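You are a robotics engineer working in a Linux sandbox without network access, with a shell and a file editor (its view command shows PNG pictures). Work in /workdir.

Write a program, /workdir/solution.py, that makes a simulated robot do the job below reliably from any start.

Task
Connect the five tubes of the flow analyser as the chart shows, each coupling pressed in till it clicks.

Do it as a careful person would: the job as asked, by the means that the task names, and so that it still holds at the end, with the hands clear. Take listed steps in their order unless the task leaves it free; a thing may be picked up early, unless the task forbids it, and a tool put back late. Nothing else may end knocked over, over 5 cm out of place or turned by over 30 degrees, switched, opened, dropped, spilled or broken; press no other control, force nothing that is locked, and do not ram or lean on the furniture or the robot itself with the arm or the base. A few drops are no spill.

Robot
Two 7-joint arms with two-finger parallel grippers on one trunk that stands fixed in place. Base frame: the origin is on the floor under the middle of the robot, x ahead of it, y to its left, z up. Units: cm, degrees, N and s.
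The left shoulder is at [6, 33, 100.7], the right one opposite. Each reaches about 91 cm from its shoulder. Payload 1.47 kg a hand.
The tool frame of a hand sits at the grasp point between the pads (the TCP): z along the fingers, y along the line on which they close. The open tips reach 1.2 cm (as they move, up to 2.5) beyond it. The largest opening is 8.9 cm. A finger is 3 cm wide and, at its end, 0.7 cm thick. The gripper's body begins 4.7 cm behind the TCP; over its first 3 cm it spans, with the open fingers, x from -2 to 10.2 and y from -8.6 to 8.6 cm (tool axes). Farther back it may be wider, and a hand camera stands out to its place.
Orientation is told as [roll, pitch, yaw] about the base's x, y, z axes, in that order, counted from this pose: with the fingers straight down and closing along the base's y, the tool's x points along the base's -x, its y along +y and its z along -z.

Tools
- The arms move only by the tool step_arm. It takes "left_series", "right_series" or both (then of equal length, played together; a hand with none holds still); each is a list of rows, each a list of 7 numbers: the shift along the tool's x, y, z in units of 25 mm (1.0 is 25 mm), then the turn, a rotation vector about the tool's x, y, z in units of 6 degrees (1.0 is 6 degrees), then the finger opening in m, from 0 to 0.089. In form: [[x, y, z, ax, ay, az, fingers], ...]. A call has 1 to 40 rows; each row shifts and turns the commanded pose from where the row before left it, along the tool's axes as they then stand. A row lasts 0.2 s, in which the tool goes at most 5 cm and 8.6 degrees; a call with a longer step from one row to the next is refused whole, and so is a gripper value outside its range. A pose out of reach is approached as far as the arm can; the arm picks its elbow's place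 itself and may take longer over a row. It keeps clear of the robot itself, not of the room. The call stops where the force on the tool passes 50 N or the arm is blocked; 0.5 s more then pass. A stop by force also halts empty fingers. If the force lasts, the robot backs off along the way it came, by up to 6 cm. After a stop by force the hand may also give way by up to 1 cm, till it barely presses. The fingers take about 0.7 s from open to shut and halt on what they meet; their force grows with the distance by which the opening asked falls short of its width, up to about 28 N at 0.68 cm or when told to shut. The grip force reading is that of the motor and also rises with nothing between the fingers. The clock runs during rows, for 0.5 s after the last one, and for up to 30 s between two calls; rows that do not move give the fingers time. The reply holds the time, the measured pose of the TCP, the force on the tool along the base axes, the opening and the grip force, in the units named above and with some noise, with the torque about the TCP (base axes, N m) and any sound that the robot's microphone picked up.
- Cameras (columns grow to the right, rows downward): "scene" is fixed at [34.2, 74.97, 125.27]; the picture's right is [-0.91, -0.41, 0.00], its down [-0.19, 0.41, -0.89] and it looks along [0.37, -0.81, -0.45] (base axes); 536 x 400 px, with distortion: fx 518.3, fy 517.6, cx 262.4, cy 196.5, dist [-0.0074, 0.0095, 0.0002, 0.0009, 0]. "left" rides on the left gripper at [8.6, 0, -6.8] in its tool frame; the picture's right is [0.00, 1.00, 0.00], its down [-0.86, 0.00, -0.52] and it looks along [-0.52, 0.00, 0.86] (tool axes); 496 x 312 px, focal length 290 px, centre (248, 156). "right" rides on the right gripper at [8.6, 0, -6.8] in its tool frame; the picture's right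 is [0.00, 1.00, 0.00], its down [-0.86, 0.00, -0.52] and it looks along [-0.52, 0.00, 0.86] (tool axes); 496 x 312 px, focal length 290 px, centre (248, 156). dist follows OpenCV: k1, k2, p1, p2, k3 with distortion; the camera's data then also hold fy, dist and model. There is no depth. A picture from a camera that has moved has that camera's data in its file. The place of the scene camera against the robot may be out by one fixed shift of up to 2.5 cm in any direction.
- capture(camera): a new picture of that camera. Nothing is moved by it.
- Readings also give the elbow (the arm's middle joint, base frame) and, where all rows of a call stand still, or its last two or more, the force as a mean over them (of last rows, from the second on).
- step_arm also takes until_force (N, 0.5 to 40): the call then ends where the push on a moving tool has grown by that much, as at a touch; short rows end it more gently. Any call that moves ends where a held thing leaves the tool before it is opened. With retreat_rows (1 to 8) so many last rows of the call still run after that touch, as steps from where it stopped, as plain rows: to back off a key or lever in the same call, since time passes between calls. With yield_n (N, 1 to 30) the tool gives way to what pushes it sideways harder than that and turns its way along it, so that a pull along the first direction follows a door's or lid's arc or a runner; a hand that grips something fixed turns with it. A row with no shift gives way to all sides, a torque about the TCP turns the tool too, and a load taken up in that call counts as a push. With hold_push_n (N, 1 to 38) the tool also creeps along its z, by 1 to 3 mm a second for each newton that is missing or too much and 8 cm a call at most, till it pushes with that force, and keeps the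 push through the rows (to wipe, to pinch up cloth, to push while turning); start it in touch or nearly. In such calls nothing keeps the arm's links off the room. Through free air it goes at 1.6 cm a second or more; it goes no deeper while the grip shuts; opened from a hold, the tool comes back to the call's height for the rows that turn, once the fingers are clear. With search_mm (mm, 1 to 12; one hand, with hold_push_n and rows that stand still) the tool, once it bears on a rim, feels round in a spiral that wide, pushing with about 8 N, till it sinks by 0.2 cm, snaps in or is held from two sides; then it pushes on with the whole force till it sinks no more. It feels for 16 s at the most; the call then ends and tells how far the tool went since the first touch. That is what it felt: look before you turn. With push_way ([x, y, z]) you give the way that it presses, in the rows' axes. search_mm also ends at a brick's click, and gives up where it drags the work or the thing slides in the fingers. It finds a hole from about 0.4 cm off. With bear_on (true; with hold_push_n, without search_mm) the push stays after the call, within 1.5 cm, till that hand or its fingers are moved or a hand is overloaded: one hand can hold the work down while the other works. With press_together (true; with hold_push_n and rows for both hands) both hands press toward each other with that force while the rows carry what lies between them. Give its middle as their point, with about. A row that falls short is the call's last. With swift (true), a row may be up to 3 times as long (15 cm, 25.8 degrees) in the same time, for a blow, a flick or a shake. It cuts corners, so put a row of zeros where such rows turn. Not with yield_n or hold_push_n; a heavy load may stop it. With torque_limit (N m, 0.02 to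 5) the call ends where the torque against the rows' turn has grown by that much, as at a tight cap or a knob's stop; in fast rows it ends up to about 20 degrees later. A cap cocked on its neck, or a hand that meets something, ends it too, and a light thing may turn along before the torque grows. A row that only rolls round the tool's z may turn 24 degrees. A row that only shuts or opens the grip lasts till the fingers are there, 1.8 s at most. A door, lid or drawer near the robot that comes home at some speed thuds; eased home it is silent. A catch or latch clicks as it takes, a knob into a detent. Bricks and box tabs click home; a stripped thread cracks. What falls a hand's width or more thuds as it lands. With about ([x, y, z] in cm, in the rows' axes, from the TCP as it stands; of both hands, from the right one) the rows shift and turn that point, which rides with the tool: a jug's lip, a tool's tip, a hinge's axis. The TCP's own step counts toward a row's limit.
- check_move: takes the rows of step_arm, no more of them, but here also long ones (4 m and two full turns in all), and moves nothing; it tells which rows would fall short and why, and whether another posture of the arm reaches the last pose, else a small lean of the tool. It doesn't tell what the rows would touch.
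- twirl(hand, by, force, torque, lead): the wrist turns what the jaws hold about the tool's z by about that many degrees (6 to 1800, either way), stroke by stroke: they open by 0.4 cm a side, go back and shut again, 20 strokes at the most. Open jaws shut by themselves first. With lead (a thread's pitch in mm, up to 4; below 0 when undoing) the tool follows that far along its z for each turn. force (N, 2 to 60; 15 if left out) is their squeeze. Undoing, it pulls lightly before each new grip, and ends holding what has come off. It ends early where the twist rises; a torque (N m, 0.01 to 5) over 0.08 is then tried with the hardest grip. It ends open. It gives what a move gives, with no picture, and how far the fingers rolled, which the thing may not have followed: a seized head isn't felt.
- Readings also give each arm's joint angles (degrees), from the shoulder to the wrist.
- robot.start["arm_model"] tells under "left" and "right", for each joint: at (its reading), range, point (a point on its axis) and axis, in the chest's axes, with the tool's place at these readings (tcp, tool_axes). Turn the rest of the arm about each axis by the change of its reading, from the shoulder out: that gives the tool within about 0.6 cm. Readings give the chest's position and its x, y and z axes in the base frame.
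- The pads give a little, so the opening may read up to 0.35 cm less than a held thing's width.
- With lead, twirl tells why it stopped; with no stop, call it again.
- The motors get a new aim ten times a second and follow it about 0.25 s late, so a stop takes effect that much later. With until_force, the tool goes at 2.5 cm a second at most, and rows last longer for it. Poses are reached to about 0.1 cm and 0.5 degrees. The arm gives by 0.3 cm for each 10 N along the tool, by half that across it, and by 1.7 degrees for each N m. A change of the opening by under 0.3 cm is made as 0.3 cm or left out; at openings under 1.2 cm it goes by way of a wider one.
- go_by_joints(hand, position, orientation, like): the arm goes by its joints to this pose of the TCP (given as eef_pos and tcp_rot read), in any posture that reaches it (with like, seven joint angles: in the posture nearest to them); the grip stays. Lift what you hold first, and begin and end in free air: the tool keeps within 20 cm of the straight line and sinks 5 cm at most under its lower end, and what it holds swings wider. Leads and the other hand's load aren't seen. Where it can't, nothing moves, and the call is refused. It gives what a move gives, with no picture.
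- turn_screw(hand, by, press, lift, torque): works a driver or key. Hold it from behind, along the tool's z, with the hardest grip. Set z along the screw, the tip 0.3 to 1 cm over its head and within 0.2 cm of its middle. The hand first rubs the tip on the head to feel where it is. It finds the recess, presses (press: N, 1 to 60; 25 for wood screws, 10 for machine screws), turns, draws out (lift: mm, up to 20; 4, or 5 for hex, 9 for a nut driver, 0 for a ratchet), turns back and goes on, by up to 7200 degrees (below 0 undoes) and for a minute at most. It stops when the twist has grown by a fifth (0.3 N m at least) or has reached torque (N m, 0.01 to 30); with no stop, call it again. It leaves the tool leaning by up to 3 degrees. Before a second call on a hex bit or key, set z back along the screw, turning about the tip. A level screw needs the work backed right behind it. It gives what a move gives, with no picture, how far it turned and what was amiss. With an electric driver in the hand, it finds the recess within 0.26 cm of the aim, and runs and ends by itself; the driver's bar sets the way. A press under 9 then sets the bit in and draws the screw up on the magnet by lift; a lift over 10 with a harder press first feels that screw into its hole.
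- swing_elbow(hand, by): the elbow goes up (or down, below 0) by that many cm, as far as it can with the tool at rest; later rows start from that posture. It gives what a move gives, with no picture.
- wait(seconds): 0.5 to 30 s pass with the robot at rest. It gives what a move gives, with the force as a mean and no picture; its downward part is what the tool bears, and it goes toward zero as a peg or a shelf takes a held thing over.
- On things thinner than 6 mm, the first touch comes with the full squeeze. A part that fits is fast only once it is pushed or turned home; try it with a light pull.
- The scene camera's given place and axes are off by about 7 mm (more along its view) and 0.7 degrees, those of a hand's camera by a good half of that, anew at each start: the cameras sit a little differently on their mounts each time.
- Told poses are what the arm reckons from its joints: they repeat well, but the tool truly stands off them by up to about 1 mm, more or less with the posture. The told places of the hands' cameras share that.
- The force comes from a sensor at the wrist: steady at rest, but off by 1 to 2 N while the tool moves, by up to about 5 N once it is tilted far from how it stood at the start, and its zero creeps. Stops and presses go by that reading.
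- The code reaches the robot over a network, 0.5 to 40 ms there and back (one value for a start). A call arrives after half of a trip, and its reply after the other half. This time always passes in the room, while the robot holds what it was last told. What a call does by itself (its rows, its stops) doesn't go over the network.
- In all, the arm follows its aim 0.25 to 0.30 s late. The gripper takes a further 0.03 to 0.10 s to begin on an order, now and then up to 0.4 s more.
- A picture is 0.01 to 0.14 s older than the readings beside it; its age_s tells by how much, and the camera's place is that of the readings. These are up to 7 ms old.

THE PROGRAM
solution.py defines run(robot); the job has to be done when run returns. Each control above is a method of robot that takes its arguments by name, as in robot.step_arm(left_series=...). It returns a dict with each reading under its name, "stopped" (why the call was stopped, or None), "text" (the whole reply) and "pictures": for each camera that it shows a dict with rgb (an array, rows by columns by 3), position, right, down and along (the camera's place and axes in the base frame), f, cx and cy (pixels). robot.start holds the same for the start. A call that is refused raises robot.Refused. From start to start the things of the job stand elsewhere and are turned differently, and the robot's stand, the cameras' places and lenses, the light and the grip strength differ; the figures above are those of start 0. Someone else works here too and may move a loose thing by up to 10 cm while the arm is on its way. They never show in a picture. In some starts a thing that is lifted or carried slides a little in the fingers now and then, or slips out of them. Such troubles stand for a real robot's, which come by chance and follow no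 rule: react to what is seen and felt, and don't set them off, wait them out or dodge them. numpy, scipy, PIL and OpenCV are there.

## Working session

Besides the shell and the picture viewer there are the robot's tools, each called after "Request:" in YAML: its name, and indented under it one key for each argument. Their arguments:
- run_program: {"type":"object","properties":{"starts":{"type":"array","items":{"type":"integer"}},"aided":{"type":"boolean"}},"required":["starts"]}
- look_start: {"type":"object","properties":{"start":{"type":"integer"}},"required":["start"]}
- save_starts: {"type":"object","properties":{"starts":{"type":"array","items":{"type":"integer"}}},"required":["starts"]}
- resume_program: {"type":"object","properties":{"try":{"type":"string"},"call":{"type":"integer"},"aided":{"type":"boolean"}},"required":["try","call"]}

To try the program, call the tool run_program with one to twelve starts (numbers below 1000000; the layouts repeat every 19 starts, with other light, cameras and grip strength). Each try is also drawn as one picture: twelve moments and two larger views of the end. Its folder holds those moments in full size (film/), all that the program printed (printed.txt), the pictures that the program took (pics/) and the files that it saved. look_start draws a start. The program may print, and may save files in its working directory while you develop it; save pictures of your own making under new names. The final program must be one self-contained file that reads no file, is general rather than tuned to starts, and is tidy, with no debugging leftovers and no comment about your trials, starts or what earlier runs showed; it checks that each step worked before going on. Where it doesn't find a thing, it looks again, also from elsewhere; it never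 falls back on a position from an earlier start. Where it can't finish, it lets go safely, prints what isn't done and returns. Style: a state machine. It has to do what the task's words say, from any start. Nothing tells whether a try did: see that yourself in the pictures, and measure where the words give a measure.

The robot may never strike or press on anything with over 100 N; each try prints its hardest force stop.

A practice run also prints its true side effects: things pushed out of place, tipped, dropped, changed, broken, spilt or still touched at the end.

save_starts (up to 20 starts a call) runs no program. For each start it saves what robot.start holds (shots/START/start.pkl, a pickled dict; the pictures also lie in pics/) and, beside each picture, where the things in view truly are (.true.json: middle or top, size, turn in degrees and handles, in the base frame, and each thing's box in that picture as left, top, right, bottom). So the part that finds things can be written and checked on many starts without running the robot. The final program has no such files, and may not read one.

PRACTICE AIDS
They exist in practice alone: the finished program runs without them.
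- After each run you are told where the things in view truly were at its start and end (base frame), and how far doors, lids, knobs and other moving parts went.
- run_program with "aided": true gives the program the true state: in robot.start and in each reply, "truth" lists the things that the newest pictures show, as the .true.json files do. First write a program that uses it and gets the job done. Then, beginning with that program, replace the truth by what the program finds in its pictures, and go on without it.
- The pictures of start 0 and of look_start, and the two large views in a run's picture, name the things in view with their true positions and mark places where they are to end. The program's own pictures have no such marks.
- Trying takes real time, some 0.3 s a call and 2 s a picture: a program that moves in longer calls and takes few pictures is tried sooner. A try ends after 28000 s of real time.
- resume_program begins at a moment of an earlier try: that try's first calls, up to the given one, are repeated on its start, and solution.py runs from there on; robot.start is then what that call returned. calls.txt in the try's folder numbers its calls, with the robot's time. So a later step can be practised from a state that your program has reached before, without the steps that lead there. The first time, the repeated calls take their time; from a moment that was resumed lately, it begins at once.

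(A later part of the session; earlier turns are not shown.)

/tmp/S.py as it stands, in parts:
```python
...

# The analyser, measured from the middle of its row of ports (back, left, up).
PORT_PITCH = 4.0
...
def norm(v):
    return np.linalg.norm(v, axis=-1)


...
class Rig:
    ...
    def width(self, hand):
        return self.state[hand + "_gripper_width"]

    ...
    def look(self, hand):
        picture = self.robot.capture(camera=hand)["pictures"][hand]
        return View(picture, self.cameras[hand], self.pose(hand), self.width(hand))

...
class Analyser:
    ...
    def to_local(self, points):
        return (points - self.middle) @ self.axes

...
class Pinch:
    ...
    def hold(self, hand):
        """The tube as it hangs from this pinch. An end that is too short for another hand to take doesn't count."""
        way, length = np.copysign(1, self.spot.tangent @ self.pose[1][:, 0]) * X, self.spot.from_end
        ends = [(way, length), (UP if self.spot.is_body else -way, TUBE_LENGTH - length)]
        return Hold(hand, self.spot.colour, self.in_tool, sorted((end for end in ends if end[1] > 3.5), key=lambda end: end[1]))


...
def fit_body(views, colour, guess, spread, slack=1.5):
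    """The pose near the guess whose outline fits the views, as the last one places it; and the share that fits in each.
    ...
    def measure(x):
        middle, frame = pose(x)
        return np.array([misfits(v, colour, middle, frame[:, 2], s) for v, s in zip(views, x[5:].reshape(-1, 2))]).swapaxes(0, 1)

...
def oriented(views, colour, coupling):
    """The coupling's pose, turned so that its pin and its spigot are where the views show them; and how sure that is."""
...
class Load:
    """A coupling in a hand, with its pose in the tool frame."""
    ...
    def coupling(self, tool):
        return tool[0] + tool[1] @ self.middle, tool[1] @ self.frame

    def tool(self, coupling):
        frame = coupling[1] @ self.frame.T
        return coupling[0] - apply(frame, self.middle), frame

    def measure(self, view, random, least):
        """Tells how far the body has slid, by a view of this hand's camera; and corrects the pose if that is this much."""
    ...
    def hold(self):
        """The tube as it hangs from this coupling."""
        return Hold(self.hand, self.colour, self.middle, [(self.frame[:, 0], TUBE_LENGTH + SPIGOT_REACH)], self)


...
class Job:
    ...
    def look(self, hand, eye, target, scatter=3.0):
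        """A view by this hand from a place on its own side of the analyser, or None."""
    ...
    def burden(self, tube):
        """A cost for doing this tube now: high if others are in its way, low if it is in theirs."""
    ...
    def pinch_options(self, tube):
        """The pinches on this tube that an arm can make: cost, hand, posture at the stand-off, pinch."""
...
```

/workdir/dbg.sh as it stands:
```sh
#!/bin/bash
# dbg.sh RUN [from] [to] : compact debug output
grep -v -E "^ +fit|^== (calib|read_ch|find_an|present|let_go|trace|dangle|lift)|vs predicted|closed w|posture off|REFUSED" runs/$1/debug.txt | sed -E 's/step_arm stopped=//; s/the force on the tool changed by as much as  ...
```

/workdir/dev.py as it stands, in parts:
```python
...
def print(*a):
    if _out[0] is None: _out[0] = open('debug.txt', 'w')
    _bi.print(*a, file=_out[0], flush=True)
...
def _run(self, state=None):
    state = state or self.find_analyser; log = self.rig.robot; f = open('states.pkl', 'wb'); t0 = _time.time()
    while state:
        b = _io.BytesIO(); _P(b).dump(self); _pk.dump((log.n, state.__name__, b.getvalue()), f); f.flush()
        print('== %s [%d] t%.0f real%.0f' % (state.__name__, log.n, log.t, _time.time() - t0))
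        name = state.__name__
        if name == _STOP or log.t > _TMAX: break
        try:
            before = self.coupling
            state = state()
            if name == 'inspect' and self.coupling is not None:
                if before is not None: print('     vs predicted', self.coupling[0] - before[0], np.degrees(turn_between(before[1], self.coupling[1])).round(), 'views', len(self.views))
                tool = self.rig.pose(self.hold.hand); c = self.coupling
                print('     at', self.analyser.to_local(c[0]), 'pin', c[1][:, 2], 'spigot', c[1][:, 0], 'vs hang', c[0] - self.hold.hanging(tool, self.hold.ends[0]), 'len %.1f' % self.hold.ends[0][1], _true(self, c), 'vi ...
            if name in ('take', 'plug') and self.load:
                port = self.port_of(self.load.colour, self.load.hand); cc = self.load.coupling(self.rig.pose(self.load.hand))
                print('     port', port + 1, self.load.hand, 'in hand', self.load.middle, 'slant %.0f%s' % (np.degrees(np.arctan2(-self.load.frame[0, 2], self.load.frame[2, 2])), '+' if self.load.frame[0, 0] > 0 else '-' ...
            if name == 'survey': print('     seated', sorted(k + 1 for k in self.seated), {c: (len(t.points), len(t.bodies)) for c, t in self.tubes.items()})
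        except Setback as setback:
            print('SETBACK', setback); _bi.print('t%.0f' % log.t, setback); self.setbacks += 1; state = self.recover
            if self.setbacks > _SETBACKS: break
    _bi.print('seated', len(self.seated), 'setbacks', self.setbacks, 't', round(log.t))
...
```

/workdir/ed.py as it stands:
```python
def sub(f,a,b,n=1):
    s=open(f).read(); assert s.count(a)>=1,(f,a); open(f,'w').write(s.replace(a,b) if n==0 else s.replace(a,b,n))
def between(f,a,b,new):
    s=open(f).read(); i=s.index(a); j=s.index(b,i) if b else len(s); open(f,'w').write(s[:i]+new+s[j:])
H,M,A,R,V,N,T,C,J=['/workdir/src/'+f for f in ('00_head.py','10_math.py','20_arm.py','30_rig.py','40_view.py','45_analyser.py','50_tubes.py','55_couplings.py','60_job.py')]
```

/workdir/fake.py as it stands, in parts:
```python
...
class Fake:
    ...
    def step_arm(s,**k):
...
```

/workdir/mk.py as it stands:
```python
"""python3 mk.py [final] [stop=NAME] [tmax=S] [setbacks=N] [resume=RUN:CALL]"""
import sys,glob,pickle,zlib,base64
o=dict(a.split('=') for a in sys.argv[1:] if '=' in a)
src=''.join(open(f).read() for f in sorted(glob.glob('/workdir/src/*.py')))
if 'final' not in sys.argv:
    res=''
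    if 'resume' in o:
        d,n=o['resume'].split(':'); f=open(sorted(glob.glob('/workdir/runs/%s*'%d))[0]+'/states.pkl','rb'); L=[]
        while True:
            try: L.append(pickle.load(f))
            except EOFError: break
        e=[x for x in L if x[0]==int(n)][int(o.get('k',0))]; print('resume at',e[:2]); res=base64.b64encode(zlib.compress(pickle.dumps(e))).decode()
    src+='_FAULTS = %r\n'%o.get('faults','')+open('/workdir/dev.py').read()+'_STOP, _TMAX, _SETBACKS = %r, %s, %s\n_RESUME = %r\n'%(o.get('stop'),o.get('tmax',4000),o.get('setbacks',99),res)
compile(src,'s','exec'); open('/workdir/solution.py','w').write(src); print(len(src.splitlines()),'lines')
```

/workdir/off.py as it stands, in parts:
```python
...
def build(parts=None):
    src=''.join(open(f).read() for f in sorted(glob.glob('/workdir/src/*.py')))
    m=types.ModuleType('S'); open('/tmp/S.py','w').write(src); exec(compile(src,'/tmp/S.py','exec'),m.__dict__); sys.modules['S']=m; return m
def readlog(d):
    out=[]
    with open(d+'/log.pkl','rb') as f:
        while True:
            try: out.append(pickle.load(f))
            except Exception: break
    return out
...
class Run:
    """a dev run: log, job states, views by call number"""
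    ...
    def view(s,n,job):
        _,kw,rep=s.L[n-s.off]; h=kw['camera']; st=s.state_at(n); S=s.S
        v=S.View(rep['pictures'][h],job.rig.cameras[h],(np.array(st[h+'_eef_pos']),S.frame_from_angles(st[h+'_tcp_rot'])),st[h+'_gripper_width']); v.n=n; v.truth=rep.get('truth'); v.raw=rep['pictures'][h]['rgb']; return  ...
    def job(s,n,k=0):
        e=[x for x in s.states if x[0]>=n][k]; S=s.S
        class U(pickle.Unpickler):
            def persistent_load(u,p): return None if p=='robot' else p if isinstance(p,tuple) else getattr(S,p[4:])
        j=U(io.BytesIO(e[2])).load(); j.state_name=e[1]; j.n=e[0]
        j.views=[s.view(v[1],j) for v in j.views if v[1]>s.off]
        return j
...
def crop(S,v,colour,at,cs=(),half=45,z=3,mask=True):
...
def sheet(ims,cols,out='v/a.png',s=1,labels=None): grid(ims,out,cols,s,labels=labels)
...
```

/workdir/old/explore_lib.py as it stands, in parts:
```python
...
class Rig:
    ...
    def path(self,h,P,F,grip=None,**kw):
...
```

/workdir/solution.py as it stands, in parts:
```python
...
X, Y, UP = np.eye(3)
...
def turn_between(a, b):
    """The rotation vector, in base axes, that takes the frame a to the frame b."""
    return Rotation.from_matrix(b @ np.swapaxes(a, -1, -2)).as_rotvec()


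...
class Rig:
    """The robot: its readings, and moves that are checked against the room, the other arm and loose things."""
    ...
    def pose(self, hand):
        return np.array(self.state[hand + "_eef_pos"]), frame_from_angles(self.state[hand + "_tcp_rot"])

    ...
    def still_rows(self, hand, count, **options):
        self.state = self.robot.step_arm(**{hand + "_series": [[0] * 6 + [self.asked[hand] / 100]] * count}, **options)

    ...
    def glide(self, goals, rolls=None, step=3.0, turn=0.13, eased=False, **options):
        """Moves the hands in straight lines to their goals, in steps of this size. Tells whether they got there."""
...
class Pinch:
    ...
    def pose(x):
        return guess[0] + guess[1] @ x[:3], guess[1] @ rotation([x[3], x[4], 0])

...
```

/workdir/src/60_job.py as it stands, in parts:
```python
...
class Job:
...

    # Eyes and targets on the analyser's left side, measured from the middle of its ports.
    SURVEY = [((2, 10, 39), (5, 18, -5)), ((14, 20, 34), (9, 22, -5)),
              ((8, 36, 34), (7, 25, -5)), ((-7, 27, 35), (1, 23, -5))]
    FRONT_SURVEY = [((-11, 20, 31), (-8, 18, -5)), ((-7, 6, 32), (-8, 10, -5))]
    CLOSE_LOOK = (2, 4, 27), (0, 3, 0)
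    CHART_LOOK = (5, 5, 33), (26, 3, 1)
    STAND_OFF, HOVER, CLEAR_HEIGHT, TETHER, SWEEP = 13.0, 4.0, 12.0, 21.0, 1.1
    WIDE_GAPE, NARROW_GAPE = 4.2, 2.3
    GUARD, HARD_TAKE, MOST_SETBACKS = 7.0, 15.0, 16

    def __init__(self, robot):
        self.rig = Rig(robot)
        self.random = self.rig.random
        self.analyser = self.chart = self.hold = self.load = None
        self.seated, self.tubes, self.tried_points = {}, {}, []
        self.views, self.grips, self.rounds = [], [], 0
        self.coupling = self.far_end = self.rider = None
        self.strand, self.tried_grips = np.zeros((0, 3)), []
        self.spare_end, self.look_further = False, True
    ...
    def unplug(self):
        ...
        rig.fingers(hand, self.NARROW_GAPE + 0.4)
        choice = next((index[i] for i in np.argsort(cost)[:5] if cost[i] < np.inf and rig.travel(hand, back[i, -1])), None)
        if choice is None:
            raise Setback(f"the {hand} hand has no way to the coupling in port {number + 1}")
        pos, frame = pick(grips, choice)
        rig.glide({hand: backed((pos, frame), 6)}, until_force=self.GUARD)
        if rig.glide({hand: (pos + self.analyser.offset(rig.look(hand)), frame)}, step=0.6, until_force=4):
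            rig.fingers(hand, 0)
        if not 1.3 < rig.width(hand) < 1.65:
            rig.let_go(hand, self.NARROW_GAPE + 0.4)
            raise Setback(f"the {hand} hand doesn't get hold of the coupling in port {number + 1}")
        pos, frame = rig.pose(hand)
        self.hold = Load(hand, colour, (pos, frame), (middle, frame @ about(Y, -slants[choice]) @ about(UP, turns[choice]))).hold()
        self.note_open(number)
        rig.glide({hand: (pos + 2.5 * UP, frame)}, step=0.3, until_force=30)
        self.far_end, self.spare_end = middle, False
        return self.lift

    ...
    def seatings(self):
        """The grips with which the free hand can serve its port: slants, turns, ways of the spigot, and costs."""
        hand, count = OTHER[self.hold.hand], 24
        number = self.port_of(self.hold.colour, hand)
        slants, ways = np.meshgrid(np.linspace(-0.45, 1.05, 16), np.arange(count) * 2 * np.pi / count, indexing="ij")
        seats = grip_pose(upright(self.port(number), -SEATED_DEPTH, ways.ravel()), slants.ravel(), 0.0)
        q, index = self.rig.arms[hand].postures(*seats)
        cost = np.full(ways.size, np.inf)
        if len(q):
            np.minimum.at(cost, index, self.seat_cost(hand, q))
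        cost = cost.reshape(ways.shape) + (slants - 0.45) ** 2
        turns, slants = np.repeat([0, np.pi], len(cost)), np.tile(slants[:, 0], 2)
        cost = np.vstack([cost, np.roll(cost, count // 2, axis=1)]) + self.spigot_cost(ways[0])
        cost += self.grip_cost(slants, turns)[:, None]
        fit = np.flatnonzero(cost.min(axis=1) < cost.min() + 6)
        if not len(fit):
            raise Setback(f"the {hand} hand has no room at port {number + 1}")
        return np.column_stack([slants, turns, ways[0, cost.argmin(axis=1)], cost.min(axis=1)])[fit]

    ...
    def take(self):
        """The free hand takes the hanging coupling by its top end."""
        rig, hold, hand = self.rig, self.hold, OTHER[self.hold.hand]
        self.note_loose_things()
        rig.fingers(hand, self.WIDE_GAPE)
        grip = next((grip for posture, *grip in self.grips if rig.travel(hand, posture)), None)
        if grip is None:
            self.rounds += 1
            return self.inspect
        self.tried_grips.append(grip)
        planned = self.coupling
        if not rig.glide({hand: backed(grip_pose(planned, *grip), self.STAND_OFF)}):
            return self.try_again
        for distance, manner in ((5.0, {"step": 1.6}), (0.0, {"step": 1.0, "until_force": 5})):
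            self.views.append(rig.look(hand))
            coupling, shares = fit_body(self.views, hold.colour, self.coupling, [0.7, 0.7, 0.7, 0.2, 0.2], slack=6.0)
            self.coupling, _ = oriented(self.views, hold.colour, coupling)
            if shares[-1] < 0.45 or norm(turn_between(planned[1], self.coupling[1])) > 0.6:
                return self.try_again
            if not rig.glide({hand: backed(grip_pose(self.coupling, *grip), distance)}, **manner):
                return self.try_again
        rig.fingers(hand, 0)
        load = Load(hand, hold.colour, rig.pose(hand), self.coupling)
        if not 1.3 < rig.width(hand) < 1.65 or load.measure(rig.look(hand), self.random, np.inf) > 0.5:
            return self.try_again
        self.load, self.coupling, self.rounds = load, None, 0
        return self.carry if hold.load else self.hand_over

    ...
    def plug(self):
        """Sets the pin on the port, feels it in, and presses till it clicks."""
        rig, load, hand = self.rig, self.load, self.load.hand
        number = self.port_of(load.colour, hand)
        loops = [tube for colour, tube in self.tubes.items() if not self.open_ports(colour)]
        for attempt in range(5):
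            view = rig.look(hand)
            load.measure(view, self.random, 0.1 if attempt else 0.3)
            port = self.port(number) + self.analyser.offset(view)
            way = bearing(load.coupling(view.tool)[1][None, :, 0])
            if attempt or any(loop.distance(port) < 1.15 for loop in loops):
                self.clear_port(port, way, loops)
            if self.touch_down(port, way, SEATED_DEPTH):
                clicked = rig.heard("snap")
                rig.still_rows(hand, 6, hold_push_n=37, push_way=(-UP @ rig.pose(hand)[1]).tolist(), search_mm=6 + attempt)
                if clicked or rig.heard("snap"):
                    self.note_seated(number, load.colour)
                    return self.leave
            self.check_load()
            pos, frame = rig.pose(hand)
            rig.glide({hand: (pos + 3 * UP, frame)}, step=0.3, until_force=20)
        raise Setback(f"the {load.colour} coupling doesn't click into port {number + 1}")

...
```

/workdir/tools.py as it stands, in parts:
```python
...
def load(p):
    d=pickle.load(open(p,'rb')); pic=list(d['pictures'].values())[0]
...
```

```bash
cd /workdir; ./dbg.sh 021_start25; echo; ./dbg.sh 021_start34
```

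```text
survey [19] t24 | seated []
pinch [43] t47 | pinch blue left at [0.0 34.9 -2.7] cost 0.7 from_end 6.9 tilt 0
inspect [54] t88 | at [-1.4 3.7 34.2] p0.4 s0.8 L6.9 v4
take [62] t99 | slid 0.0 | port 6 right s 37- 
hand_over [71] t116
inspect [75] t131 | at [-1.6 6.2 13.4] p0.0 s0.9 L31.4 v4 |SETBACK the red tube hangs on the blue one
recover [83] t140
survey [90] t189 | seated []
pinch [118] t218 | pinch red right at [0.1 -30.5 -2.1] cost 0.7 from_end 5.5 tilt 0
inspect [129] t256 | at [-3.5 12.5 30.3] p-0.0 s-0.0 L5.5 v4 | presentation inf
change_ends [143] t280
inspect [143] t280 | at [2.4 18.4 15.2] p-0.9 s-0.1 L24.5 v4 | P2.8 r-11
inspect [152] t296 | at [2.0 10.5 16.9] p-0.9 s-0.1 L24.5 v3
take [158] t302 | slid 0.1 | port 1 left s 54+ 
hand_over [168] t320
inspect [173] t343 | at [-3.5 3.6 17.7] p0.9 s0.2 L31.4 v4 | P11.1 r12
inspect [187] t364 | at [-3.6 4.8 23.2] p0.9 s0.1 L31.4 v3
take [192] t367
try_again [201] t379
inspect [202] t384 | at [-3.5 5.1 23.1] p0.9 s0.2 L31.4 v4
take [214] t398 | slid 0.0 | port 4 right s 43+ 
carry [230] t419 | approach 1.2
plug [232] t436 | CLEAR | slid 0.0 | [240] snap | port 4 right s 43+ way -1
leave [240] t453
carry [244] t464 |SETBACK FAULT
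recover [244] t464
survey [249] t477 | seated [4]
unplug [275] t502 | [292] t540 heard=pop 

survey [18] t23 | seated []
pinch [43] t48 | pinch orange right at [2.0 -16.6 0.4] cost 3.9 from_end 6.6 tilt 0
inspect [54] t86 | at [-3.8 -8.6 24.9] p-0.3 s-0.0 L6.6 v4 | P6.3 r56
inspect [62] t100 | at [2.5 -12.5 37.0] p-0.2 s0.1 L6.6 v3
take [67] t103 | slid 0.0 | port 9 left s 60+ 
hand_over [76] t115
inspect [82] t130 | at [-4.9 -8.2 16.1] p-0.7 s-0.4 L31.4 v4 | P6.6 r98
inspect [93] t154 | at [-3.3 0.3 17.5] p-0.7 s-0.0 L31.4 v6 | P6.5 r-243
inspect [112] t189 | at [-4.6 -7.2 23.5] p-0.7 s-0.2 L31.4 v3
take [117] t194 | slid 0.0 | port 10 right s 54+ 
carry [126] t207 | approach 0.9
plug [127] t222 | CLEAR | slid 0.0 | [135] snap | port 10 right s 54+ way -32
leave [135] t239
carry [139] t251 |SETBACK FAULT
recover [139] t251
survey [144] t265 | seated [10]
unplug [172] t297 | [188] t334 heard=pop 
inspect [191] t353 | at [-7.6 -3.6 20.1] p-0.0 s0.9 L31.4 v6 | P5.5 r-29
inspect [212] t390 | at [-2.8 -8.9 19.1] p-0.0 s0.9 L31.4 v4
take [224] t405 | slid 0.7
try_again [233] t417
inspect [235] t422 | at [-2.5 -9.2 19.1] p-0.0 s0.9 L31.4 v4
take [243] t430 | slid 0.5 | port 9 left s 26+ 
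carry [252] t442 | approach 4.3
plug [253] t459 | CLEAR | slid 0.1 | [261] snap | port 9 left s 26+ way -60
leave [261] t477
carry [265] t487 | approach 0.2
plug [266] t491 | CLEAR | slid 0.0 | [274] snap | port 10 right s 23+ way -8
leave [274] t508
survey [277] t516 | seated [9, 10]
pinch [296] t533 | pinch blue left at [-12.7 1.8 -4.8] cost 1.3 from_end 7.8 tilt 0
```

```bash
cd /workdir; cat t_take.py; sed -n '/== take \[192\]/,/== inspect/p' runs/021_start25/debug.txt; sed -n '/== take \[224\]/,/== carry/p' runs/021_start34/debug.txt | cut -c1-200
```

```text
from off import *
S=build()
for name in sys.argv[1:]:
    R=Run(S,name)
    for i,(n,st,_) in enumerate(R.states[:-1]):
        if st!='take': continue
        j=R.job(n,[x[1] for x in R.states if x[0]>=n].index('take')); c=j.coupling; V=list(j.views)
        ns=[k for k in range(n+1,R.states[i+1][0]+1) if R.L[k][0]=='capture'][:2]; o=[]
        for k in ns:
            v=R.view(k,j); V.append(v)
            c1,sh=S.fit_body(V,j.hold.colour,c,[.7,.7,.7,.2,.2],6.); c,su=S.oriented(V,j.hold.colour,c1)
            seen,s1=S.fit_body([v],j.hold.colour,c,[.3,.3,.3,.02,.02])
            o.append('%s sure %.1f turn %.0f px %s'%(sh,su,np.degrees(S.norm(S.turn_between(j.coupling[1],c[1]))),(v.project(seen[0])[0]-v.project(c[0])[0]).round()))
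        print(name[-2:],n,' | '.join(o))
== take [192] t367 real905
   [197] go_by_joints REFUSED it found no way there; nothing moved
     fit [0.78 0.9  0.8  0.28] moved [ 0.34  0.23 -0.17] [-1.  1. -0.]
== try_again [201] t379 real924
== inspect [202] t384 real928
== take [224] t405 real927
     fit [0.42 0.85 0.95 1.   1.  ] moved [-0.08 -0.07  0.  ] [-0.  0. -0.]
     fit [0.42 0.9  0.95 0.97 1.   0.97] moved [ 0.02 -0.02  0.01] [ 0. -0.  0.]
     slid 0.78
== try_again [233] t417 real944
== inspect [235] t422 real951
     at [-2.53 -9.25 19.12] pin [-0.26 -0.96 -0.06] spigot [ 0.4  -0.16  0.9 ] vs hang [-7.01  0.43  2.87] len 31.4 err [ 0.22 -0.05  0.14] tilt 87/86 yaw 166/-12.0 views 4
== trace [243] t430 real966
== present [243] t430 real967
== take [243] t430 real968
     fit [0.52 0.93 0.94 1.   1.  ] moved [-0.1  -0.12  0.02] [ 1. -0. -0.]
     fit [0.54 0.93 0.94 0.95 1.   0.97] moved [ 0.04 -0.    0.01] [ 0. -0.  0.]
     slid 0.50
     port 9 left in hand [-0.2   0.    2.01] slant 26+  w 1.48 at [-2.43  4.71 18.99]
== carry [252] t442 real989
```

```bash
cd /workdir; python3 t_take.py 021_start27 021_start25 021_start34; cat > t_meas.py <<'EOF'
from off import *
S=build(); ims=[]; lab=[]
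for name in sys.argv[1:]:
    R=Run(S,name)
    for i,(n,st,_) in enumerate(R.states[:-1]):
        if st!='take': continue
        j=R.job(n,[x[1] for x in R.states if x[0]>=n].index('take')); c=j.coupling; V=list(j.views)
        ns=[k for k in range(n+1,R.states[i+1][0]+1) if R.L[k][0]=='capture']
        if len(ns)<3: continue
        for k in ns[:2]:
            V.append(R.view(k,j)); c1,sh=S.fit_body(V,j.hold.colour,c,[.7,.7,.7,.2,.2],6.); c,su=S.oriented(V,j.hold.colour,c1)
        v=R.view(ns[2],j); ld=S.Load(v.camera.hand,j.hold.colour,v.tool,c); b=ld.coupling(v.tool)
        t=min([t for t in v.truth if t['name']==ld.colour+' coupling'],key=lambda t:S.norm(np.array(t['centre'])-v.tool[0]))
        err=(np.array(t['centre'])-(b[0]+0.3*b[1][:,0]+0.62*b[1][:,2]))@v.tool[1]; m0=ld.middle.copy()
        s=ld.measure(v,j.random,0); a=ld.coupling(v.tool)
        print(name,ns[2],'slant %.0f'%np.degrees(np.arctan2(-(b[1][:,2]@v.tool[1])[0],(b[1][:,2]@v.tool[1])[2])),'true slide',err,'measured',ld.middle-m0,'%.2f'%s)
        if s>0.3: ims.append(crop(S,v,ld.colour,b[0],[b],half=70,z=2,mask=False)); lab.append('%s %d %.2f'%(name[-2:],ns[2],s))
sheet(ims,5,labels=lab)
EOF
python3 t_meas.py 021_start27 021_start25 021_start34 020_start57 020_start59 020_start63
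```

```text
27 73 [0.75 0.57 0.67 0.8  0.65] sure 4.3 turn 0 px [-0. -0.] | [0.75 0.55 0.69 0.82 0.65 0.88] sure 5.0 turn 0 px [0. 0.]
27 92 [0.78 0.7  0.63 0.72 0.78] sure 0.5 turn 2 px [ 0. -0.] | [0.78 0.68 0.6  0.72 0.75 0.8 ] sure 1.2 turn 40 px [-0.  0.]
27 113 [0.8  0.57 0.72 0.85 0.42] sure 1.0 turn 5 px [-1.  0.]
27 149 [0.7  0.95 0.7  0.47 0.95] sure 2.6 turn 1 px [-0. -0.] | [0.7  0.89 0.75 0.3  0.97 0.95] sure 2.3 turn 1 px [ 0. -0.]
27 171 [1.   0.95 0.82 0.82 0.82] sure 2.1 turn 0 px [ 0. -0.] | [1.   0.97 0.86 0.85 0.72 0.65] sure 1.8 turn 35 px [0. 0.]
27 191 [0.97 0.85 0.89 0.82 0.85] sure 2.6 turn 0 px [-0.  0.] | [0.97 0.85 0.86 0.68 0.88 0.85] sure 3.5 turn 0 px [-0.  0.]
25 62 [0.4  0.97 0.95 0.85 0.93] sure 8.3 turn 5 px [-0.  0.] | [0.83 1.   0.9  0.88 0.93 0.97] sure 8.5 turn 6 px [0. 0.]
25 158 [1.   1.   0.93 0.97] sure 3.6 turn 0 px [ 0. -0.] | [1.   1.   0.93 0.97 1.  ] sure 4.2 turn 1 px [ 0. -0.]
25 192 [0.78 0.9  0.8  0.28] sure 1.3 turn 5 px [-0. -0.]
25 214 [0.88 0.82 0.97 1.   0.95] sure 5.4 turn 5 px [ 0. -0.] | [0.85 0.85 0.95 0.95 0.95 0.88] sure 7.8 turn 5 px [0. 0.]
34 67 [0.97 0.65 0.8  0.93] sure 2.4 turn 0 px [ 0. -0.] | [0.95 0.53 0.75 0.93 0.93] sure 3.1 turn 1 px [ 0. -0.]
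34 117 [1.   0.97 0.95 0.95] sure 2.4 turn 1 px [0. 0.] | [1.   0.97 0.95 0.97 1.  ] sure 3.2 turn 1 px [-0. -0.]
34 224 [0.42 0.85 0.95 1.   1.  ] sure 5.1 turn 0 px [ 0. -0.] | [0.42 0.9  0.95 0.97 1.   0.97] sure 5.8 turn 0 px [0. 0.]
34 243 [0.52 0.93 0.94 1.   1.  ] sure 3.9 turn 1 px [-0. -0.] | [0.54 0.93 0.94 0.95 1.   0.97] sure 4.5 turn 1 px [-0.  1.]
021_start27 82 slant 49 true slide [-0.09 -0.04 -0.04] measured [0.73 0.   0.09] 0.73
021_start27 159 slant -14 true slide [-0.43  0.09 -0.04] measured [ 0.25  0.   -0.23] 0.34
021_start27 204 slant 60 true slide [-0.03  0.05 -0.07] measured [0.38 0.   0.17] 0.42
021_start25 71 slant 37 true slide [-0.19 -0.01 -0.16] measured [-0.06  0.    0.02] 0.06
021_start25 168 slant 54 true slide [-0.26  0.02  0.08] measured [0.1  0.   0.13] 0.16
021_start25 230 slant 43 true slide [ 0.01  0.07 -0.11] measured [0.05 0.   0.01] 0.05
021_start34 76 slant 60 true slide [-0.    0.19 -0.17] measured [0.05 0.   0.03] 0.06
021_start34 126 slant 54 true slide [-0.16  0.04 -0.1 ] measured [0.08 0.   0.02] 0.08
021_start34 233 slant 26 true slide [-0.06 -0.04 -0.12] measured [ 0.77  0.   -0.12] 0.78
021_start34 252 slant 26 true slide [-0.08 -0.04 -0.16] measured [0.5 0.  0. ] 0.50
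020_start57 74 slant 37 true slide [-0.04  0.   -0.05] measured [-0.06  0.    0.04] 0.07
020_start57 98 slant 37 true slide [-0.1  -0.01 -0.02] measured [-0.04  0.   -0.03] 0.05
020_start57 164 slant 26 true slide [ 0.3  -0.11 -0.24] measured [-0.08  0.    0.03] 0.08
020_start57 194 slant 43 true slide [ 1.02  0.01 -1.3 ] measured [ 0.12  0.   -0.15] 0.19
020_start57 294 slant 20 true slide [ 0.02 -0.03 -0.21] measured [-0.07  0.   -0.01] 0.07
020_start57 326 slant 26 true slide [ 0.   -0.04 -0.31] measured [-0.15  0.    0.  ] 0.15
020_start57 413 slant 9 true slide [ 0.11  0.02 -0.17] measured [-0.1   0.   -0.04] 0.11
020_start57 445 slant 49 true slide [-0.01 -0.02 -0.09] measured [0.02 0.   0.13] 0.13
020_start57 515 slant 20 true slide [ 0.01 -0.02 -0.08] measured [-0.06  0.   -0.06] 0.08
020_start57 560 slant 35 true slide [-0.13  0.02 -0.13] measured [-0.05  0.    0.03] 0.06
020_start59 79 slant 14 true slide [ 0.07 -0.03 -0.05] measured [-0.    0.    0.05] 0.05
020_start59 101 slant 4 true slide [-0.23  0.04 -0.07] measured [0.09 0.   0.11] 0.15
020_start59 213 slant 15 true slide [-0.11 -0.06 -0.11] measured [0.02 0.   0.06] 0.06
020_start59 240 slant 27 true slide [-0.38  0.11  0.45] measured [-0.14  0.    0.1 ] 0.17
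020_start59 313 slant 49 true slide [-0.14  0.04  0.01] measured [0.11 0.   0.02] 0.11
020_start59 346 slant 60 true slide [-0.    0.09 -0.11] measured [0.05 0.   0.1 ] 0.12
020_start59 427 slant 48 true slide [ 0.02 -0.    0.04] measured [0.07 0.   0.12] 0.14
020_start59 473 slant -9 true slide [-0.26 -0.05  0.01] measured [0.09 0.   0.1 ] 0.14
020_start59 553 slant 55 true slide [-0.02  0.01 -0.03] measured [0.12 0.   0.08] 0.14
020_start63 75 slant 43 true slide [-0.2  -0.   -0.11] measured [0.06 0.   0.12] 0.13
020_start63 251 slant 30 true slide [-0.03  0.07 -0.21] measured [-0.01  0.    0.05] 0.05
020_start63 317 slant 20 true slide [-0.37 -0.03  0.08] measured [-0.12  0.    0.05] 0.13
020_start63 393 slant 43 true slide [-0.2   0.03 -0.03] measured [0.01 0.   0.06] 0.06
020_start63 415 slant 43 true slide [-0.01  0.1  -0.04] measured [0.01 0.   0.05] 0.05
```

View /workdir/v/a.png

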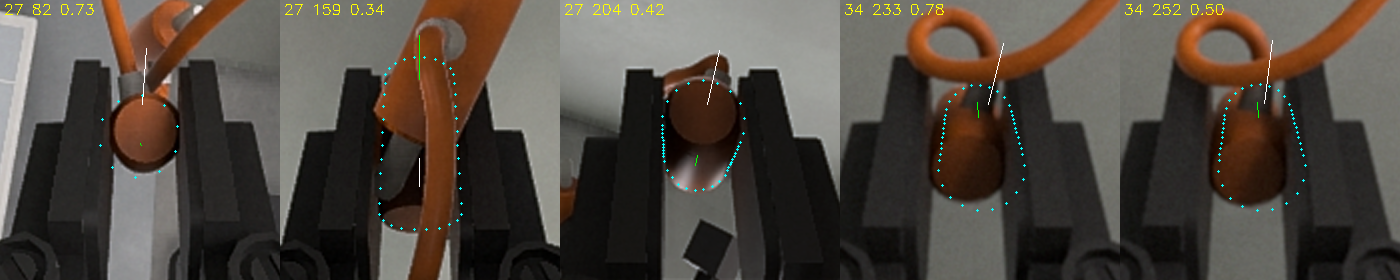

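```bash
cd /workdir; cat > t_meas2.py <<'EOF'
from off import *
S=build()
for name in sys.argv[1:]:
    R=Run(S,name); o=[]
    for i,(n,st,_) in enumerate(R.states[:-1]):
        if st!='plug': continue
        j=R.job(n,[x[1] for x in R.states if x[0]>=n].index('plug')); ld=j.load
        k=[k for k in range(n+1,R.states[i+1][0]+1) if R.L[k-R.off][0]=='capture'][0]
        v=R.view(k,j); b=ld.coupling(v.tool)
        if not v.truth: continue
        t=min([t for t in v.truth if t['name']==ld.colour+' coupling'],key=lambda t:S.norm(np.array(t['centre'])-v.tool[0]))
        err=(np.array(t['centre'])-(b[0]+0.3*b[1][:,0]+0.62*b[1][:,2]))@v.tool[1]; m0=ld.middle.copy()
        s=ld.measure(v,j.random,0)
        print(name[-6:],k,ld.colour,'true slide',err,'tilt',t.get('tilt'),'measured',(ld.middle-m0)[::2],'%.2f'%s)
EOF
python3 t_meas2.py 021_start27 021_start25 021_start34 020_start57 020_start59 020_start63 019_start0 019_start39 019_start42 2>&1 | tail -60
```

```text
tart27 210 orange true slide [-0.01 -0.02 -0.13] tilt 5 measured [ 0.11 -0.02] 0.11
tart25 237 red true slide [-0.02  0.06 -0.08] tilt 1 measured [-0.02  0.01] 0.02
tart34 132 orange true slide [-0.11  0.09 -0.05] tilt 1 measured [ 0.01 -0.02] 0.02
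tart34 258 orange true slide [-0.12 -0.12 -0.14] tilt 0 measured [0.12 0.07] 0.14
tart34 271 orange true slide [-0.12 -0.08  0.14] tilt 1 measured [0.03 0.05] 0.06
tart57 100 yellow true slide [ 0.03 -0.05 -0.12] tilt 1 measured [0.05 0.06] 0.08
tart57 109 yellow true slide [-0.11 -0.04 -0.08] tilt 2 measured [-0.04 -0.03] 0.05
tart57 196 green true slide [ 1.15  0.   -1.35] tilt 139 measured [ 0.04 -0.13] 0.13
tart57 328 red true slide [ 0.03 -0.03 -0.21] tilt 1 measured [-0.12  0.03] 0.12
tart57 337 red true slide [ 0.05  0.04 -0.22] tilt 0 measured [-0.07 -0.01] 0.07
tart57 447 green true slide [-0.06  0.   -0.13] tilt 3 measured [0.02 0.1 ] 0.11
tart57 458 green true slide [ 0.09  0.02 -0.18] tilt 2 measured [-0.06  0.24] 0.24
tart57 563 blue true slide [ 0.18 -0.07 -0.14] tilt 3 measured [0.07 0.06] 0.09
tart59 103 red true slide [-0.1   0.11  0.08] tilt 1 measured [0.11 0.02] 0.11
tart59 112 red true slide [ 0.11 -0.11 -0.18] tilt 2 measured [-0.02  0.15] 0.15
tart59 242 green true slide [-0.52 -0.09  0.42] tilt 4 measured [-0.14  0.04] 0.15
tart59 251 green true slide [-0.01 -0.05 -0.01] tilt 4 measured [-0.23  0.4 ] 0.47
tart59 348 orange true slide [ 0.08  0.01 -0.04] tilt 1 measured [0.21 0.15] 0.26
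tart59 357 orange true slide [-0.08 -0.05  0.13] tilt 0 measured [ 0.12 -0.02] 0.12
tart59 477 blue true slide [-0.12 -0.02 -0.05] tilt 2 measured [0.04 0.05] 0.06
tart59 486 blue true slide [ 0.    0.02 -0.04] tilt 1 measured [0.11 0.14] 0.18
tart63 319 yellow true slide [-0.27  0.03  0.19] tilt 1 measured [-0.14  0.12] 0.18
tart63 328 yellow true slide [-0.03  0.03 -0.15] tilt 4 measured [-0.04 -0.03] 0.05
tart63 417 red true slide [ 0.05 -0.01  0.  ] tilt 1 measured [0.09 0.07] 0.11
tart63 426 red true slide [-0.04  0.04 -0.08] tilt 1 measured [ 0.02 -0.14] 0.14
start0 226 yellow true slide [-0.02  0.01 -0.04] tilt 1 measured [0.   0.02] 0.02
start0 237 yellow true slide [0.22 0.02 0.03] tilt 1 measured [-0.03  0.24] 0.25
start0 329 red true slide [ 0.09  0.06 -0.16] tilt 1 measured [-0.2   0.04] 0.20
start0 338 red true slide [-0.13  0.02 -0.03] tilt 3 measured [0.11 0.21] 0.24
tart39 109 red true slide [0.04 0.05 0.01] tilt 3 measured [0.07 0.15] 0.16
tart39 120 red true slide [ 0.1   0.04 -0.02] tilt 1 measured [0.11 0.13] 0.17
tart39 219 blue true slide [ 0.18  0.03 -0.26] tilt 1 measured [0.07 0.12] 0.14
tart39 229 blue true slide [-0.01  0.02  0.4 ] tilt 4 measured [0.04 0.28] 0.29
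tart42 120 blue true slide [ 0.08  0.05 -0.08] tilt 4 measured [-0.01  0.21] 0.21
tart42 129 blue true slide [-0.19  0.1  -0.05] tilt 1 measured [-0.06  0.05] 0.07
tart42 250 yellow true slide [-0.03  0.06 -0.15] tilt 1 measured [0.08 0.02] 0.09
tart42 260 yellow true slide [ 0.02  0.04 -0.  ] tilt 4 measured [0.03 0.18] 0.19
```

```bash
cd /workdir; cat > x_press.py <<'EOF'
def run(robot):
    import pickle
    class R0: pass
    r0=R0(); r0.start=dict(START); r0.start.update(robot.start)
    for k in ('step_arm','capture','go_by_joints','Refused'): setattr(r0,k,getattr(robot,k))
    rig=Rig(r0); h='right'; rig.asked={'left':0,'right':0}
    np.set_printoptions(precision=2,suppress=True,linewidth=200)
    p0,f0=rig.pose(h)
    def show(tag):
        p,f=rig.pose(h); s=rig.state
        print(tag,'t%.1f'%s['t'],'d',p-p0,'turn',np.degrees(turn_between(f0,f)@f0).round(1),'F',s[h+'_contact_force'],'SNAP' if s.get('heard') else '',s.get('heard') or '',str(s['stopped'])[25:60])
    def truth():
        rep=robot.capture(camera=h); p,f=rig.pose(h)
        t=min([t for t in rep['truth'] if t['name']=='orange coupling'],key=lambda t:norm(np.array(t['centre'])-p))
        print('   true',t['centre'],'in tool',(np.array(t['centre'])-p)@f,'tilt',t.get('tilt'))
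    def out():
        p,f=rig.pose(h); rig.glide({h:(p+2*UP,f)},step=0.3,until_force=30); show('out')
        rig.glide({h:(p0+0.8*UP,f0)},step=0.5); rig.glide({h:(p0-0.6*UP,f0)},step=0.25,until_force=3); show('touch'); truth()
    way=lambda:(-UP@rig.pose(h)[1]).tolist()
    truth()
    rig.still_rows(h,6,hold_push_n=10,push_way=way(),search_mm=6); show('search10'); truth()
    p,f=rig.pose(h)
    for k in range(1,16):
        pp,ff=rig.pose(h)
        rig.state=robot.step_arm(right_series=[[*((-0.1*UP)@f/2.5),0,0,0,0]]); show(' push %d'%k)
        if rig.state.get('heard') or rig.state[h+'_contact_force'][2]>32: break
    truth(); 
    rig.state=robot.step_arm(right_series=[[*((0.4*UP)@f/2.5),0,0,0,0]])
    out()
    rig.still_rows(h,6,hold_push_n=25,push_way=way(),search_mm=6); show('search25'); truth()
    out()
    rig.still_rows(h,6,hold_push_n=37,push_way=way(),search_mm=6,about=[-2.75,0,3.8]); show('about37'); truth()
EOF
python3 - <<'EOF'
import sys,glob; sys.path.insert(0,'/workdir')
from off import *
L=readlog('/workdir/runs/021_start27'); st=L[0][2]
keep={k:st[k] for k in ('arm_model','chest position','chest axes')}
import json
src=''.join(open(f).read() for f in sorted(glob.glob('/workdir/src/*.py'))[:4])
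open('/workdir/solution.py','w').write(src+'\nSTART=%r\n'%json.loads(json.dumps(keep,default=lambda o:np.asarray(o).tolist()))+open('/workdir/x_press.py').read())
EOF
sed -n 210,216p runs/021_start27/calls.txt | cut -c1-150
```

```text
210 350.2 s step_arm
211 352.0 s step_arm
212 357.3 s step_arm
213 358.5 s step_arm
214 360.5 s step_arm
215 367.8 s step_arm
216 370.3 s step_arm
```

```bash
cd /workdir; sed -n 198,209p runs/021_start27/calls.txt | cut -c1-150
```

```text
198 311.8 s capture
199 328.1 s step_arm
200 329.9 s step_arm
201 331.7 s step_arm
202 337.0 s step_arm
203 337.8 s step_arm
204 337.8 s capture
205 339.2 s step_arm
206 341.0 s step_arm
207 346.2 s step_arm
208 348.8 s step_arm
209 348.8 s capture
```

Request:
resume_program:
  try: "021_start27"
  call: 206
  aided: true

```text
start 27: the program crashed; ended at 338 s after 0 calls; force stops 0; side effects: fa plug9 is still touched; fa plug10 is still touched; fa orange tube is still touched; picture: runs/022_start27/film.png
truly, at the start (base frame, cm): red tube middle [87.3, 41.3, 73.6]; red coupling middle [84.3, 35.0, 73.8], turned -36.0 degrees; red coupling middle [89.6, 33.5, 73.7], turned 39.0 degrees; yellow tube middle [77.7, 26.8, 75.8]; yellow coupling middle [73.9, 33.2, 73.8], turned 126.0 degrees; yellow coupling middle [78.3, 34.3, 73.8], turned 56.0 degrees; blue tube middle [76.2, 32.6, 75.6]; blue coupling middle [68.5, 34.6, 73.8], turned 133.0 degrees; blue coupling middle [74.0, 24.2, 73.9], turned -116.0 degrees; green tube middle [62.6, -37.2, 75.7]; green coupling middle [63.5, -34.0, 73.7], turned -109.0 degrees; green coupling middle [69.6, -33.2, 73.7], turned 139.0 degrees; orange tube middle [83.4, -12.8, 73.8]; orange coupling middle [83.6, -5.3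, 73.8], turned -31.0 degrees; orange coupling middle [80.6, -15.0, 73.9], turned 135.0 degrees
truly, at the end (base frame, cm): red tube middle [87.3, 41.3, 73.6]; red coupling middle [84.3, 35.0, 73.8], turned -36.0 degrees; red coupling middle [89.6, 33.5, 73.7], turned 39.0 degrees; yellow tube middle [77.7, 26.8, 75.8]; yellow coupling middle [73.9, 33.2, 73.8], turned 126.0 degrees; yellow coupling middle [78.3, 34.3, 73.8], turned 56.0 degrees; blue tube middle [76.2, 32.6, 75.6]; blue coupling middle [68.5, 34.6, 73.8], turned 133.0 degrees; blue coupling middle [74.0, 24.2, 73.9], turned -116.0 degrees; green tube middle [62.6, -37.2, 75.7]; green coupling middle [63.5, -34.0, 73.7], turned -109.0 degrees; green coupling middle [69.6, -33.2, 73.7], turned 139.0 degrees; orange tube middle [63.3, -2.1, 87.6]; orange coupling middle [69.9, 1.1, 87.8], turned -74.0 degrees; tubing chart middle [96.8, 0.2, 86.3], turned -90.0 degrees
Traceback (most recent call last):
  File "solution.py", line 615, in run
    rig=Rig(r0); h='right'; rig.asked={'left':0,'right':0}
  File "solution.py", line 367, in __init__
    self.cameras = {h: Camera(h) for h in HANDS}
                       ^^^^^^
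NameError: name 'Camera' is not defined
```

```bash
cd /workdir; sed -i 's/^START=/Camera=lambda h:None\nSTART=/' solution.py; sed -i 's/^    truth()$/    show("start"); print(p0); truth()/' solution.py; grep -n 'show("start")' solution.py
```

```text
630:    show("start"); print(p0); truth()
```

Request:
resume_program:
  try: "021_start27"
  call: 206
  aided: true

```text
start 27: the program ran to its end; ended at 410 s after 30 calls; force stops 0; side effects: fa plug9 is still touched; fa plug10 is still touched; fa orange tube is still touched; picture: runs/023_start27/film.png
truly, at the start (base frame, cm): red tube middle [87.3, 41.3, 73.6]; red coupling middle [84.3, 35.0, 73.8], turned -36.0 degrees; red coupling middle [89.6, 33.5, 73.7], turned 39.0 degrees; yellow tube middle [77.7, 26.8, 75.8]; yellow coupling middle [73.9, 33.2, 73.8], turned 126.0 degrees; yellow coupling middle [78.3, 34.3, 73.8], turned 56.0 degrees; blue tube middle [76.2, 32.6, 75.6]; blue coupling middle [68.5, 34.6, 73.8], turned 133.0 degrees; blue coupling middle [74.0, 24.2, 73.9], turned -116.0 degrees; green tube middle [62.6, -37.2, 75.7]; green coupling middle [63.5, -34.0, 73.7], turned -109.0 degrees; green coupling middle [69.6, -33.2, 73.7], turned 139.0 degrees; orange tube middle [83.4, -12.8, 73.8]; orange coupling middle [83.6, -5.3, 73.8], turned -31.0 degrees; orange coupling middle [80.6, -15.0, 73.9], turned 135.0 degrees
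truly, at the end (base frame, cm): red tube middle [87.3, 41.3, 73.6]; red coupling middle [84.3, 35.0, 73.8], turned -36.0 degrees; red coupling middle [89.6, 33.5, 73.7], turned 39.0 degrees; yellow tube middle [77.7, 26.8, 75.8]; yellow coupling middle [73.9, 33.2, 73.8], turned 126.0 degrees; yellow coupling middle [78.3, 34.3, 73.8], turned 56.0 degrees; blue tube middle [76.2, 32.6, 75.6]; blue coupling middle [68.5, 34.6, 73.8], turned 133.0 degrees; blue coupling middle [74.0, 24.2, 73.9], turned -116.0 degrees; green tube middle [62.6, -37.2, 75.7]; green coupling middle [63.5, -34.0, 73.7], turned -109.0 degrees; green coupling middle [69.6, -33.2, 73.7], turned 139.0 degrees; orange tube middle [63.3, -2.1, 87.6]; orange coupling middle [69.9, 1.1, 87.9], turned -74.0 degrees; orange coupling middle [68.6, -0.7, 86.4], turned -44.0 degrees; tubing chart middle [96.8, 0.2, 86.3], turned -90.0 degrees
start t338.1 d [0. 0. 0.] turn [0. 0. 0.] F [0.1, -0.1, -0.2]   
[ 60.41 -17.47  80.74]
   true [68.6, -0.7, 86.4] in tool [  8.8  -16.92   4.09] tilt 40
search10 t355.5 d [-0.13 -0.16 -0.26] turn [-1.9  0.5  1.8] F [-0.2, 12.1, 7.7]   
   true [68.6, -0.7, 86.4] in tool [  8.5  -17.49   3.58] tilt 40
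 push 1 t356.3 d [-0.13 -0.16 -0.26] turn [-1.9  0.6  1.8] F [-0.9, 11.9, 9.6]   
 push 2 t357.0 d [-0.13 -0.16 -0.26] turn [-2.   0.7  1.8] F [-1.7, 11.6, 11.2]   
 push 3 t357.8 d [-0.14 -0.16 -0.26] turn [-2.   0.8  1.8] F [-2.8, 11.3, 13.0]   
 push 4 t358.5 d [-0.14 -0.15 -0.27] turn [-2.1  0.8  1.8] F [-5.6, 10.0, 16.0]   
 push 5 t359.2 d [-0.14 -0.16 -0.27] turn [-2.   0.9  1.8] F [-4.5, 10.8, 16.7]   
 push 6 t360.0 d [-0.14 -0.15 -0.27] turn [-2.1  0.9  1.8] F [-7.5, 9.5, 19.7]   
 push 7 t360.8 d [-0.15 -0.15 -0.27] turn [-2.1  1.1  1.8] F [-6.2, 10.1, 20.3]   
 push 8 t361.5 d [-0.15 -0.15 -0.28] turn [-2.1  1.1  1.8] F [-9.2, 8.9, 23.3]   
 push 9 t362.2 d [-0.15 -0.15 -0.28] turn [-2.1  1.3  1.8] F [-8.2, 9.3, 23.9]   
 push 10 t363.0 d [-0.16 -0.15 -0.28] turn [-2.1  1.3  1.8] F [-11.1, 8.2, 26.8]   
 push 11 t363.7 d [-0.16 -0.15 -0.28] turn [-2.1  1.4  1.8] F [-11.9, 8.0, 28.5]   
 push 12 t364.5 d [-0.16 -0.15 -0.29] turn [-2.1  1.5  1.8] F [-12.8, 7.7, 30.2]   
 push 13 t365.2 d [-0.16 -0.15 -0.29] turn [-2.1  1.6  1.8] F [-14.0, 7.4, 32.1]   
   true [68.5, -0.7, 86.5] in tool [  8.52 -17.48   3.56] tilt 41
out t367.9 d [-0.09 -1.42  0.18] turn [-3.4  0.   1.7] F [0.2, -0.1, -0.3]   
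touch t371.1 d [ 0.   -0.01 -0.26] turn [0.1 0.2 0. ] F [0.4, 0.2, 0.5]   and): the force on the tool changed
   true [68.6, -0.7, 86.4] in tool [  9.   -16.93   4.03] tilt 40
search25 t388.3 d [ 0.03 -0.03 -0.27] turn [0.4 0.7 0.3] F [0.4, 1.6, 8.1]   
   true [68.6, -0.7, 86.4] in tool [  8.87 -16.97   4.16] tilt 40
out t390.3 d [-0.14 -0.32  1.19] turn [0.2 0.2 0.1] F [0.2, -0.1, -0.4]   
touch t393.1 d [ 0.02 -0.02 -0.24] turn [ 0.1 -0.2 -0.1] F [0.4, -0.2, 0.3]   and): the force on the tool changed
   true [68.6, -0.7, 86.4] in tool [  9.04 -16.92   3.95] tilt 40
about37 t410.2 d [-0.18 -0.25 -0.29] turn [ 1.9  1.  -0.7] F [2.4, 7.1, 7.7]   
   true [68.6, -0.7, 86.4] in tool [  9.25 -16.91   4.84] tilt 40
```

```bash
cd /workdir; python3 - <<'EOF'
from ed import *
sub(J,'''        cost = cost.reshape(ways.shape) + (slants - 0.45) ** 2
''','''        cost = cost.reshape(ways.shape) + np.interp(slants, *self.SLANT_COST)
''')
sub(J,'cost.min() + 6)','cost.min() + 7)')
sub(J,'''    WIDE_GAPE, NARROW_GAPE = 4.2, 2.3
''','''    WIDE_GAPE, NARROW_GAPE = 4.2, 2.3
    # In fingers that slant far from its axis, a coupling turns while it is pressed in.
    SLANT_COST = (-0.45, 0.15, 0.55, 0.75, 0.85, 1.05), (0.8, 0, 0, 0.3, 3, 5)
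''')
sub(J,'''            self.coupling, _ = oriented(self.views, hold.colour, coupling)
            if shares[-1] < 0.45 or norm(turn_between(planned[1], self.coupling[1])) > 0.6:
                return self.try_again
''','''            turned, _ = oriented(self.views, hold.colour, coupling)
            if shares[-1] < 0.45 or norm(turn_between(planned[1], turned[1])) > 0.85:
                return self.try_again
            self.coupling = between(coupling, turned, 0.5)
''')
sub(J,'''        load = Load(hand, hold.colour, rig.pose(hand), self.coupling)
        if not 1.3 < rig.width(hand) < 1.65 or load.measure(rig.look(hand), self.random, np.inf) > 0.5:
            return self.try_again
        self.load, self.coupling, self.rounds = load, None, 0
''','''        if not 1.3 < rig.width(hand) < 1.65:
            return self.try_again
        self.load, self.coupling, self.rounds = Load(hand, hold.colour, rig.pose(hand), self.coupling), None, 0
''')
sub(J,'load.measure(view, self.random, 0.1 if attempt else 0.3)','load.measure(view, self.random, 0.15 if attempt else 0.5)')
sub(J,'''push_way=(-UP @ rig.pose(hand)[1]).tolist(), search_mm=6 + attempt)''','''push_way=(-UP @ rig.pose(hand)[1]).tolist(), search_mm=6 + attempt,
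                               about=load.middle.tolist())''')
EOF
grep -n "def between" -A12 src/10_math.py; cat > t_opt.py <<'EOF'
from off import *
S=build(); R=Run(S,sys.argv[1]); j=R.job(int(sys.argv[2])); print(j.state_name,j.n)
for c,t in j.tubes.items():
    if len(t.course):
        o=j.pinch_options(t); print(c,'burden %.1f'%j.burden(t),[(round(x[0],1),x[1],j.analyser.to_local(x[3].spot.point).round().tolist()) for x in sorted(o,key=lambda x:x[0])[:2]])
EOF
python3 t_opt.py 021_start25 275
```

```text
91:def between(start, goal, share, roll=0.0):
92-    """The pose at this share of the straight way from start to goal, with this roll about its z on the way."""
93-    turn = turn_between(start[1], goal[1] @ about(UP, -roll))
94-    return start[0] + share * (goal[0] - start[0]), rotation(share * turn) @ start[1] @ about(UP, share * roll)
95-
96-
97-def segment_distance(points, a, b):
98-    share = np.clip((points - a) @ (b - a) / ((b - a) @ (b - a) + 1e-9), 0, 1)
99-    return norm(points - a - share[..., None] * (b - a))
100-
unplug 275
red burden -6.0 [(np.float64(2.6), 'right', [5.0, 6.0, 3.0]), (np.float64(2.8), 'right', [5.0, 6.0, 3.0])]
orange burden 3.0 [(np.float64(0.5), 'right', [1.0, -25.0, 1.0]), (np.float64(0.5), 'right', [1.0, -25.0, 1.0])]
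yellow burden 0.0 [(np.float64(4.8), 'left', [10.0, 41.0, -5.0]), (np.float64(4.8), 'left', [10.0, 41.0, -5.0])]
green burden 2.0 [(np.float64(5.3), 'right', [-5.0, -25.0, -4.0]), (np.float64(5.3), 'right', [-5.0, -25.0, -4.0])]
blue burden 0.0 [(np.float64(2.6), 'right', [8.0, -33.0, -5.0]), (np.float64(2.6), 'right', [8.0, -33.0, -5.0])]
```

```bash
cd /workdir; OMP_NUM_THREADS=1 timeout 500 python3 fake.py 3 | cut -c1-250; cp -r src old/src_run024; python3 mk.py tmax=1750
```

```text
  eyes [[2, 10, 39], [14, 20, 34], [8, 36, 34], [-7, 27, 35], [2, -10, 39], [14, -20, 34], [8, -36, 34], [-7, -27, 35]]
All five tubes are connected.
3 
   red left 20: L10/96° P2(9,5) d1/10° L10/70° P1() take[-2, -8, 29] s9- L31/101° P2(inf,8) d1/30° L31/99° P2(8,6) d0/16° L31/100° P1() take[-3, -21, 13] s32- way38e way-22 
   yellow left 22: L8/65° P2(inf,2) d1/16° L8/32° P1() take[1, -1, 27] s26+ L31/80° P2(inf,4) d0/1° L31/80° P1() take[-3, -11, 14] s-14+ way15e way52 
   blue left 25: L5/65° P1() take[-3, 9, 35] s-14- L31/114° P1() take[0, -5, 14] s14- way8e way37 
   orange right 24: L6/50° P2(15,3) d1/8° L6/14° P1() take[-2, 9, 34] s37+ L31/76° P2(inf,5) d1/44° L31/74° P1() take[1, 11, 16] s-26+ way-8e way-45 
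   green right 21: L9/62° P1() take[-2, 2, 26] s32+ L31/103° P1() take[0, 6, 11] s20- way-23e way-68 
   t 909 {'survey': 106, 'pinch': 61, 'lift': 75, 'dangle': 42, 'inspect': 186, 'trace': 0, 'present': 39, 'take': 111, 'hand_over': 41, 'carry': 99, 'plug': 57, 'leave': 90, 'finish': 2}
   real 77
2289 lines
```

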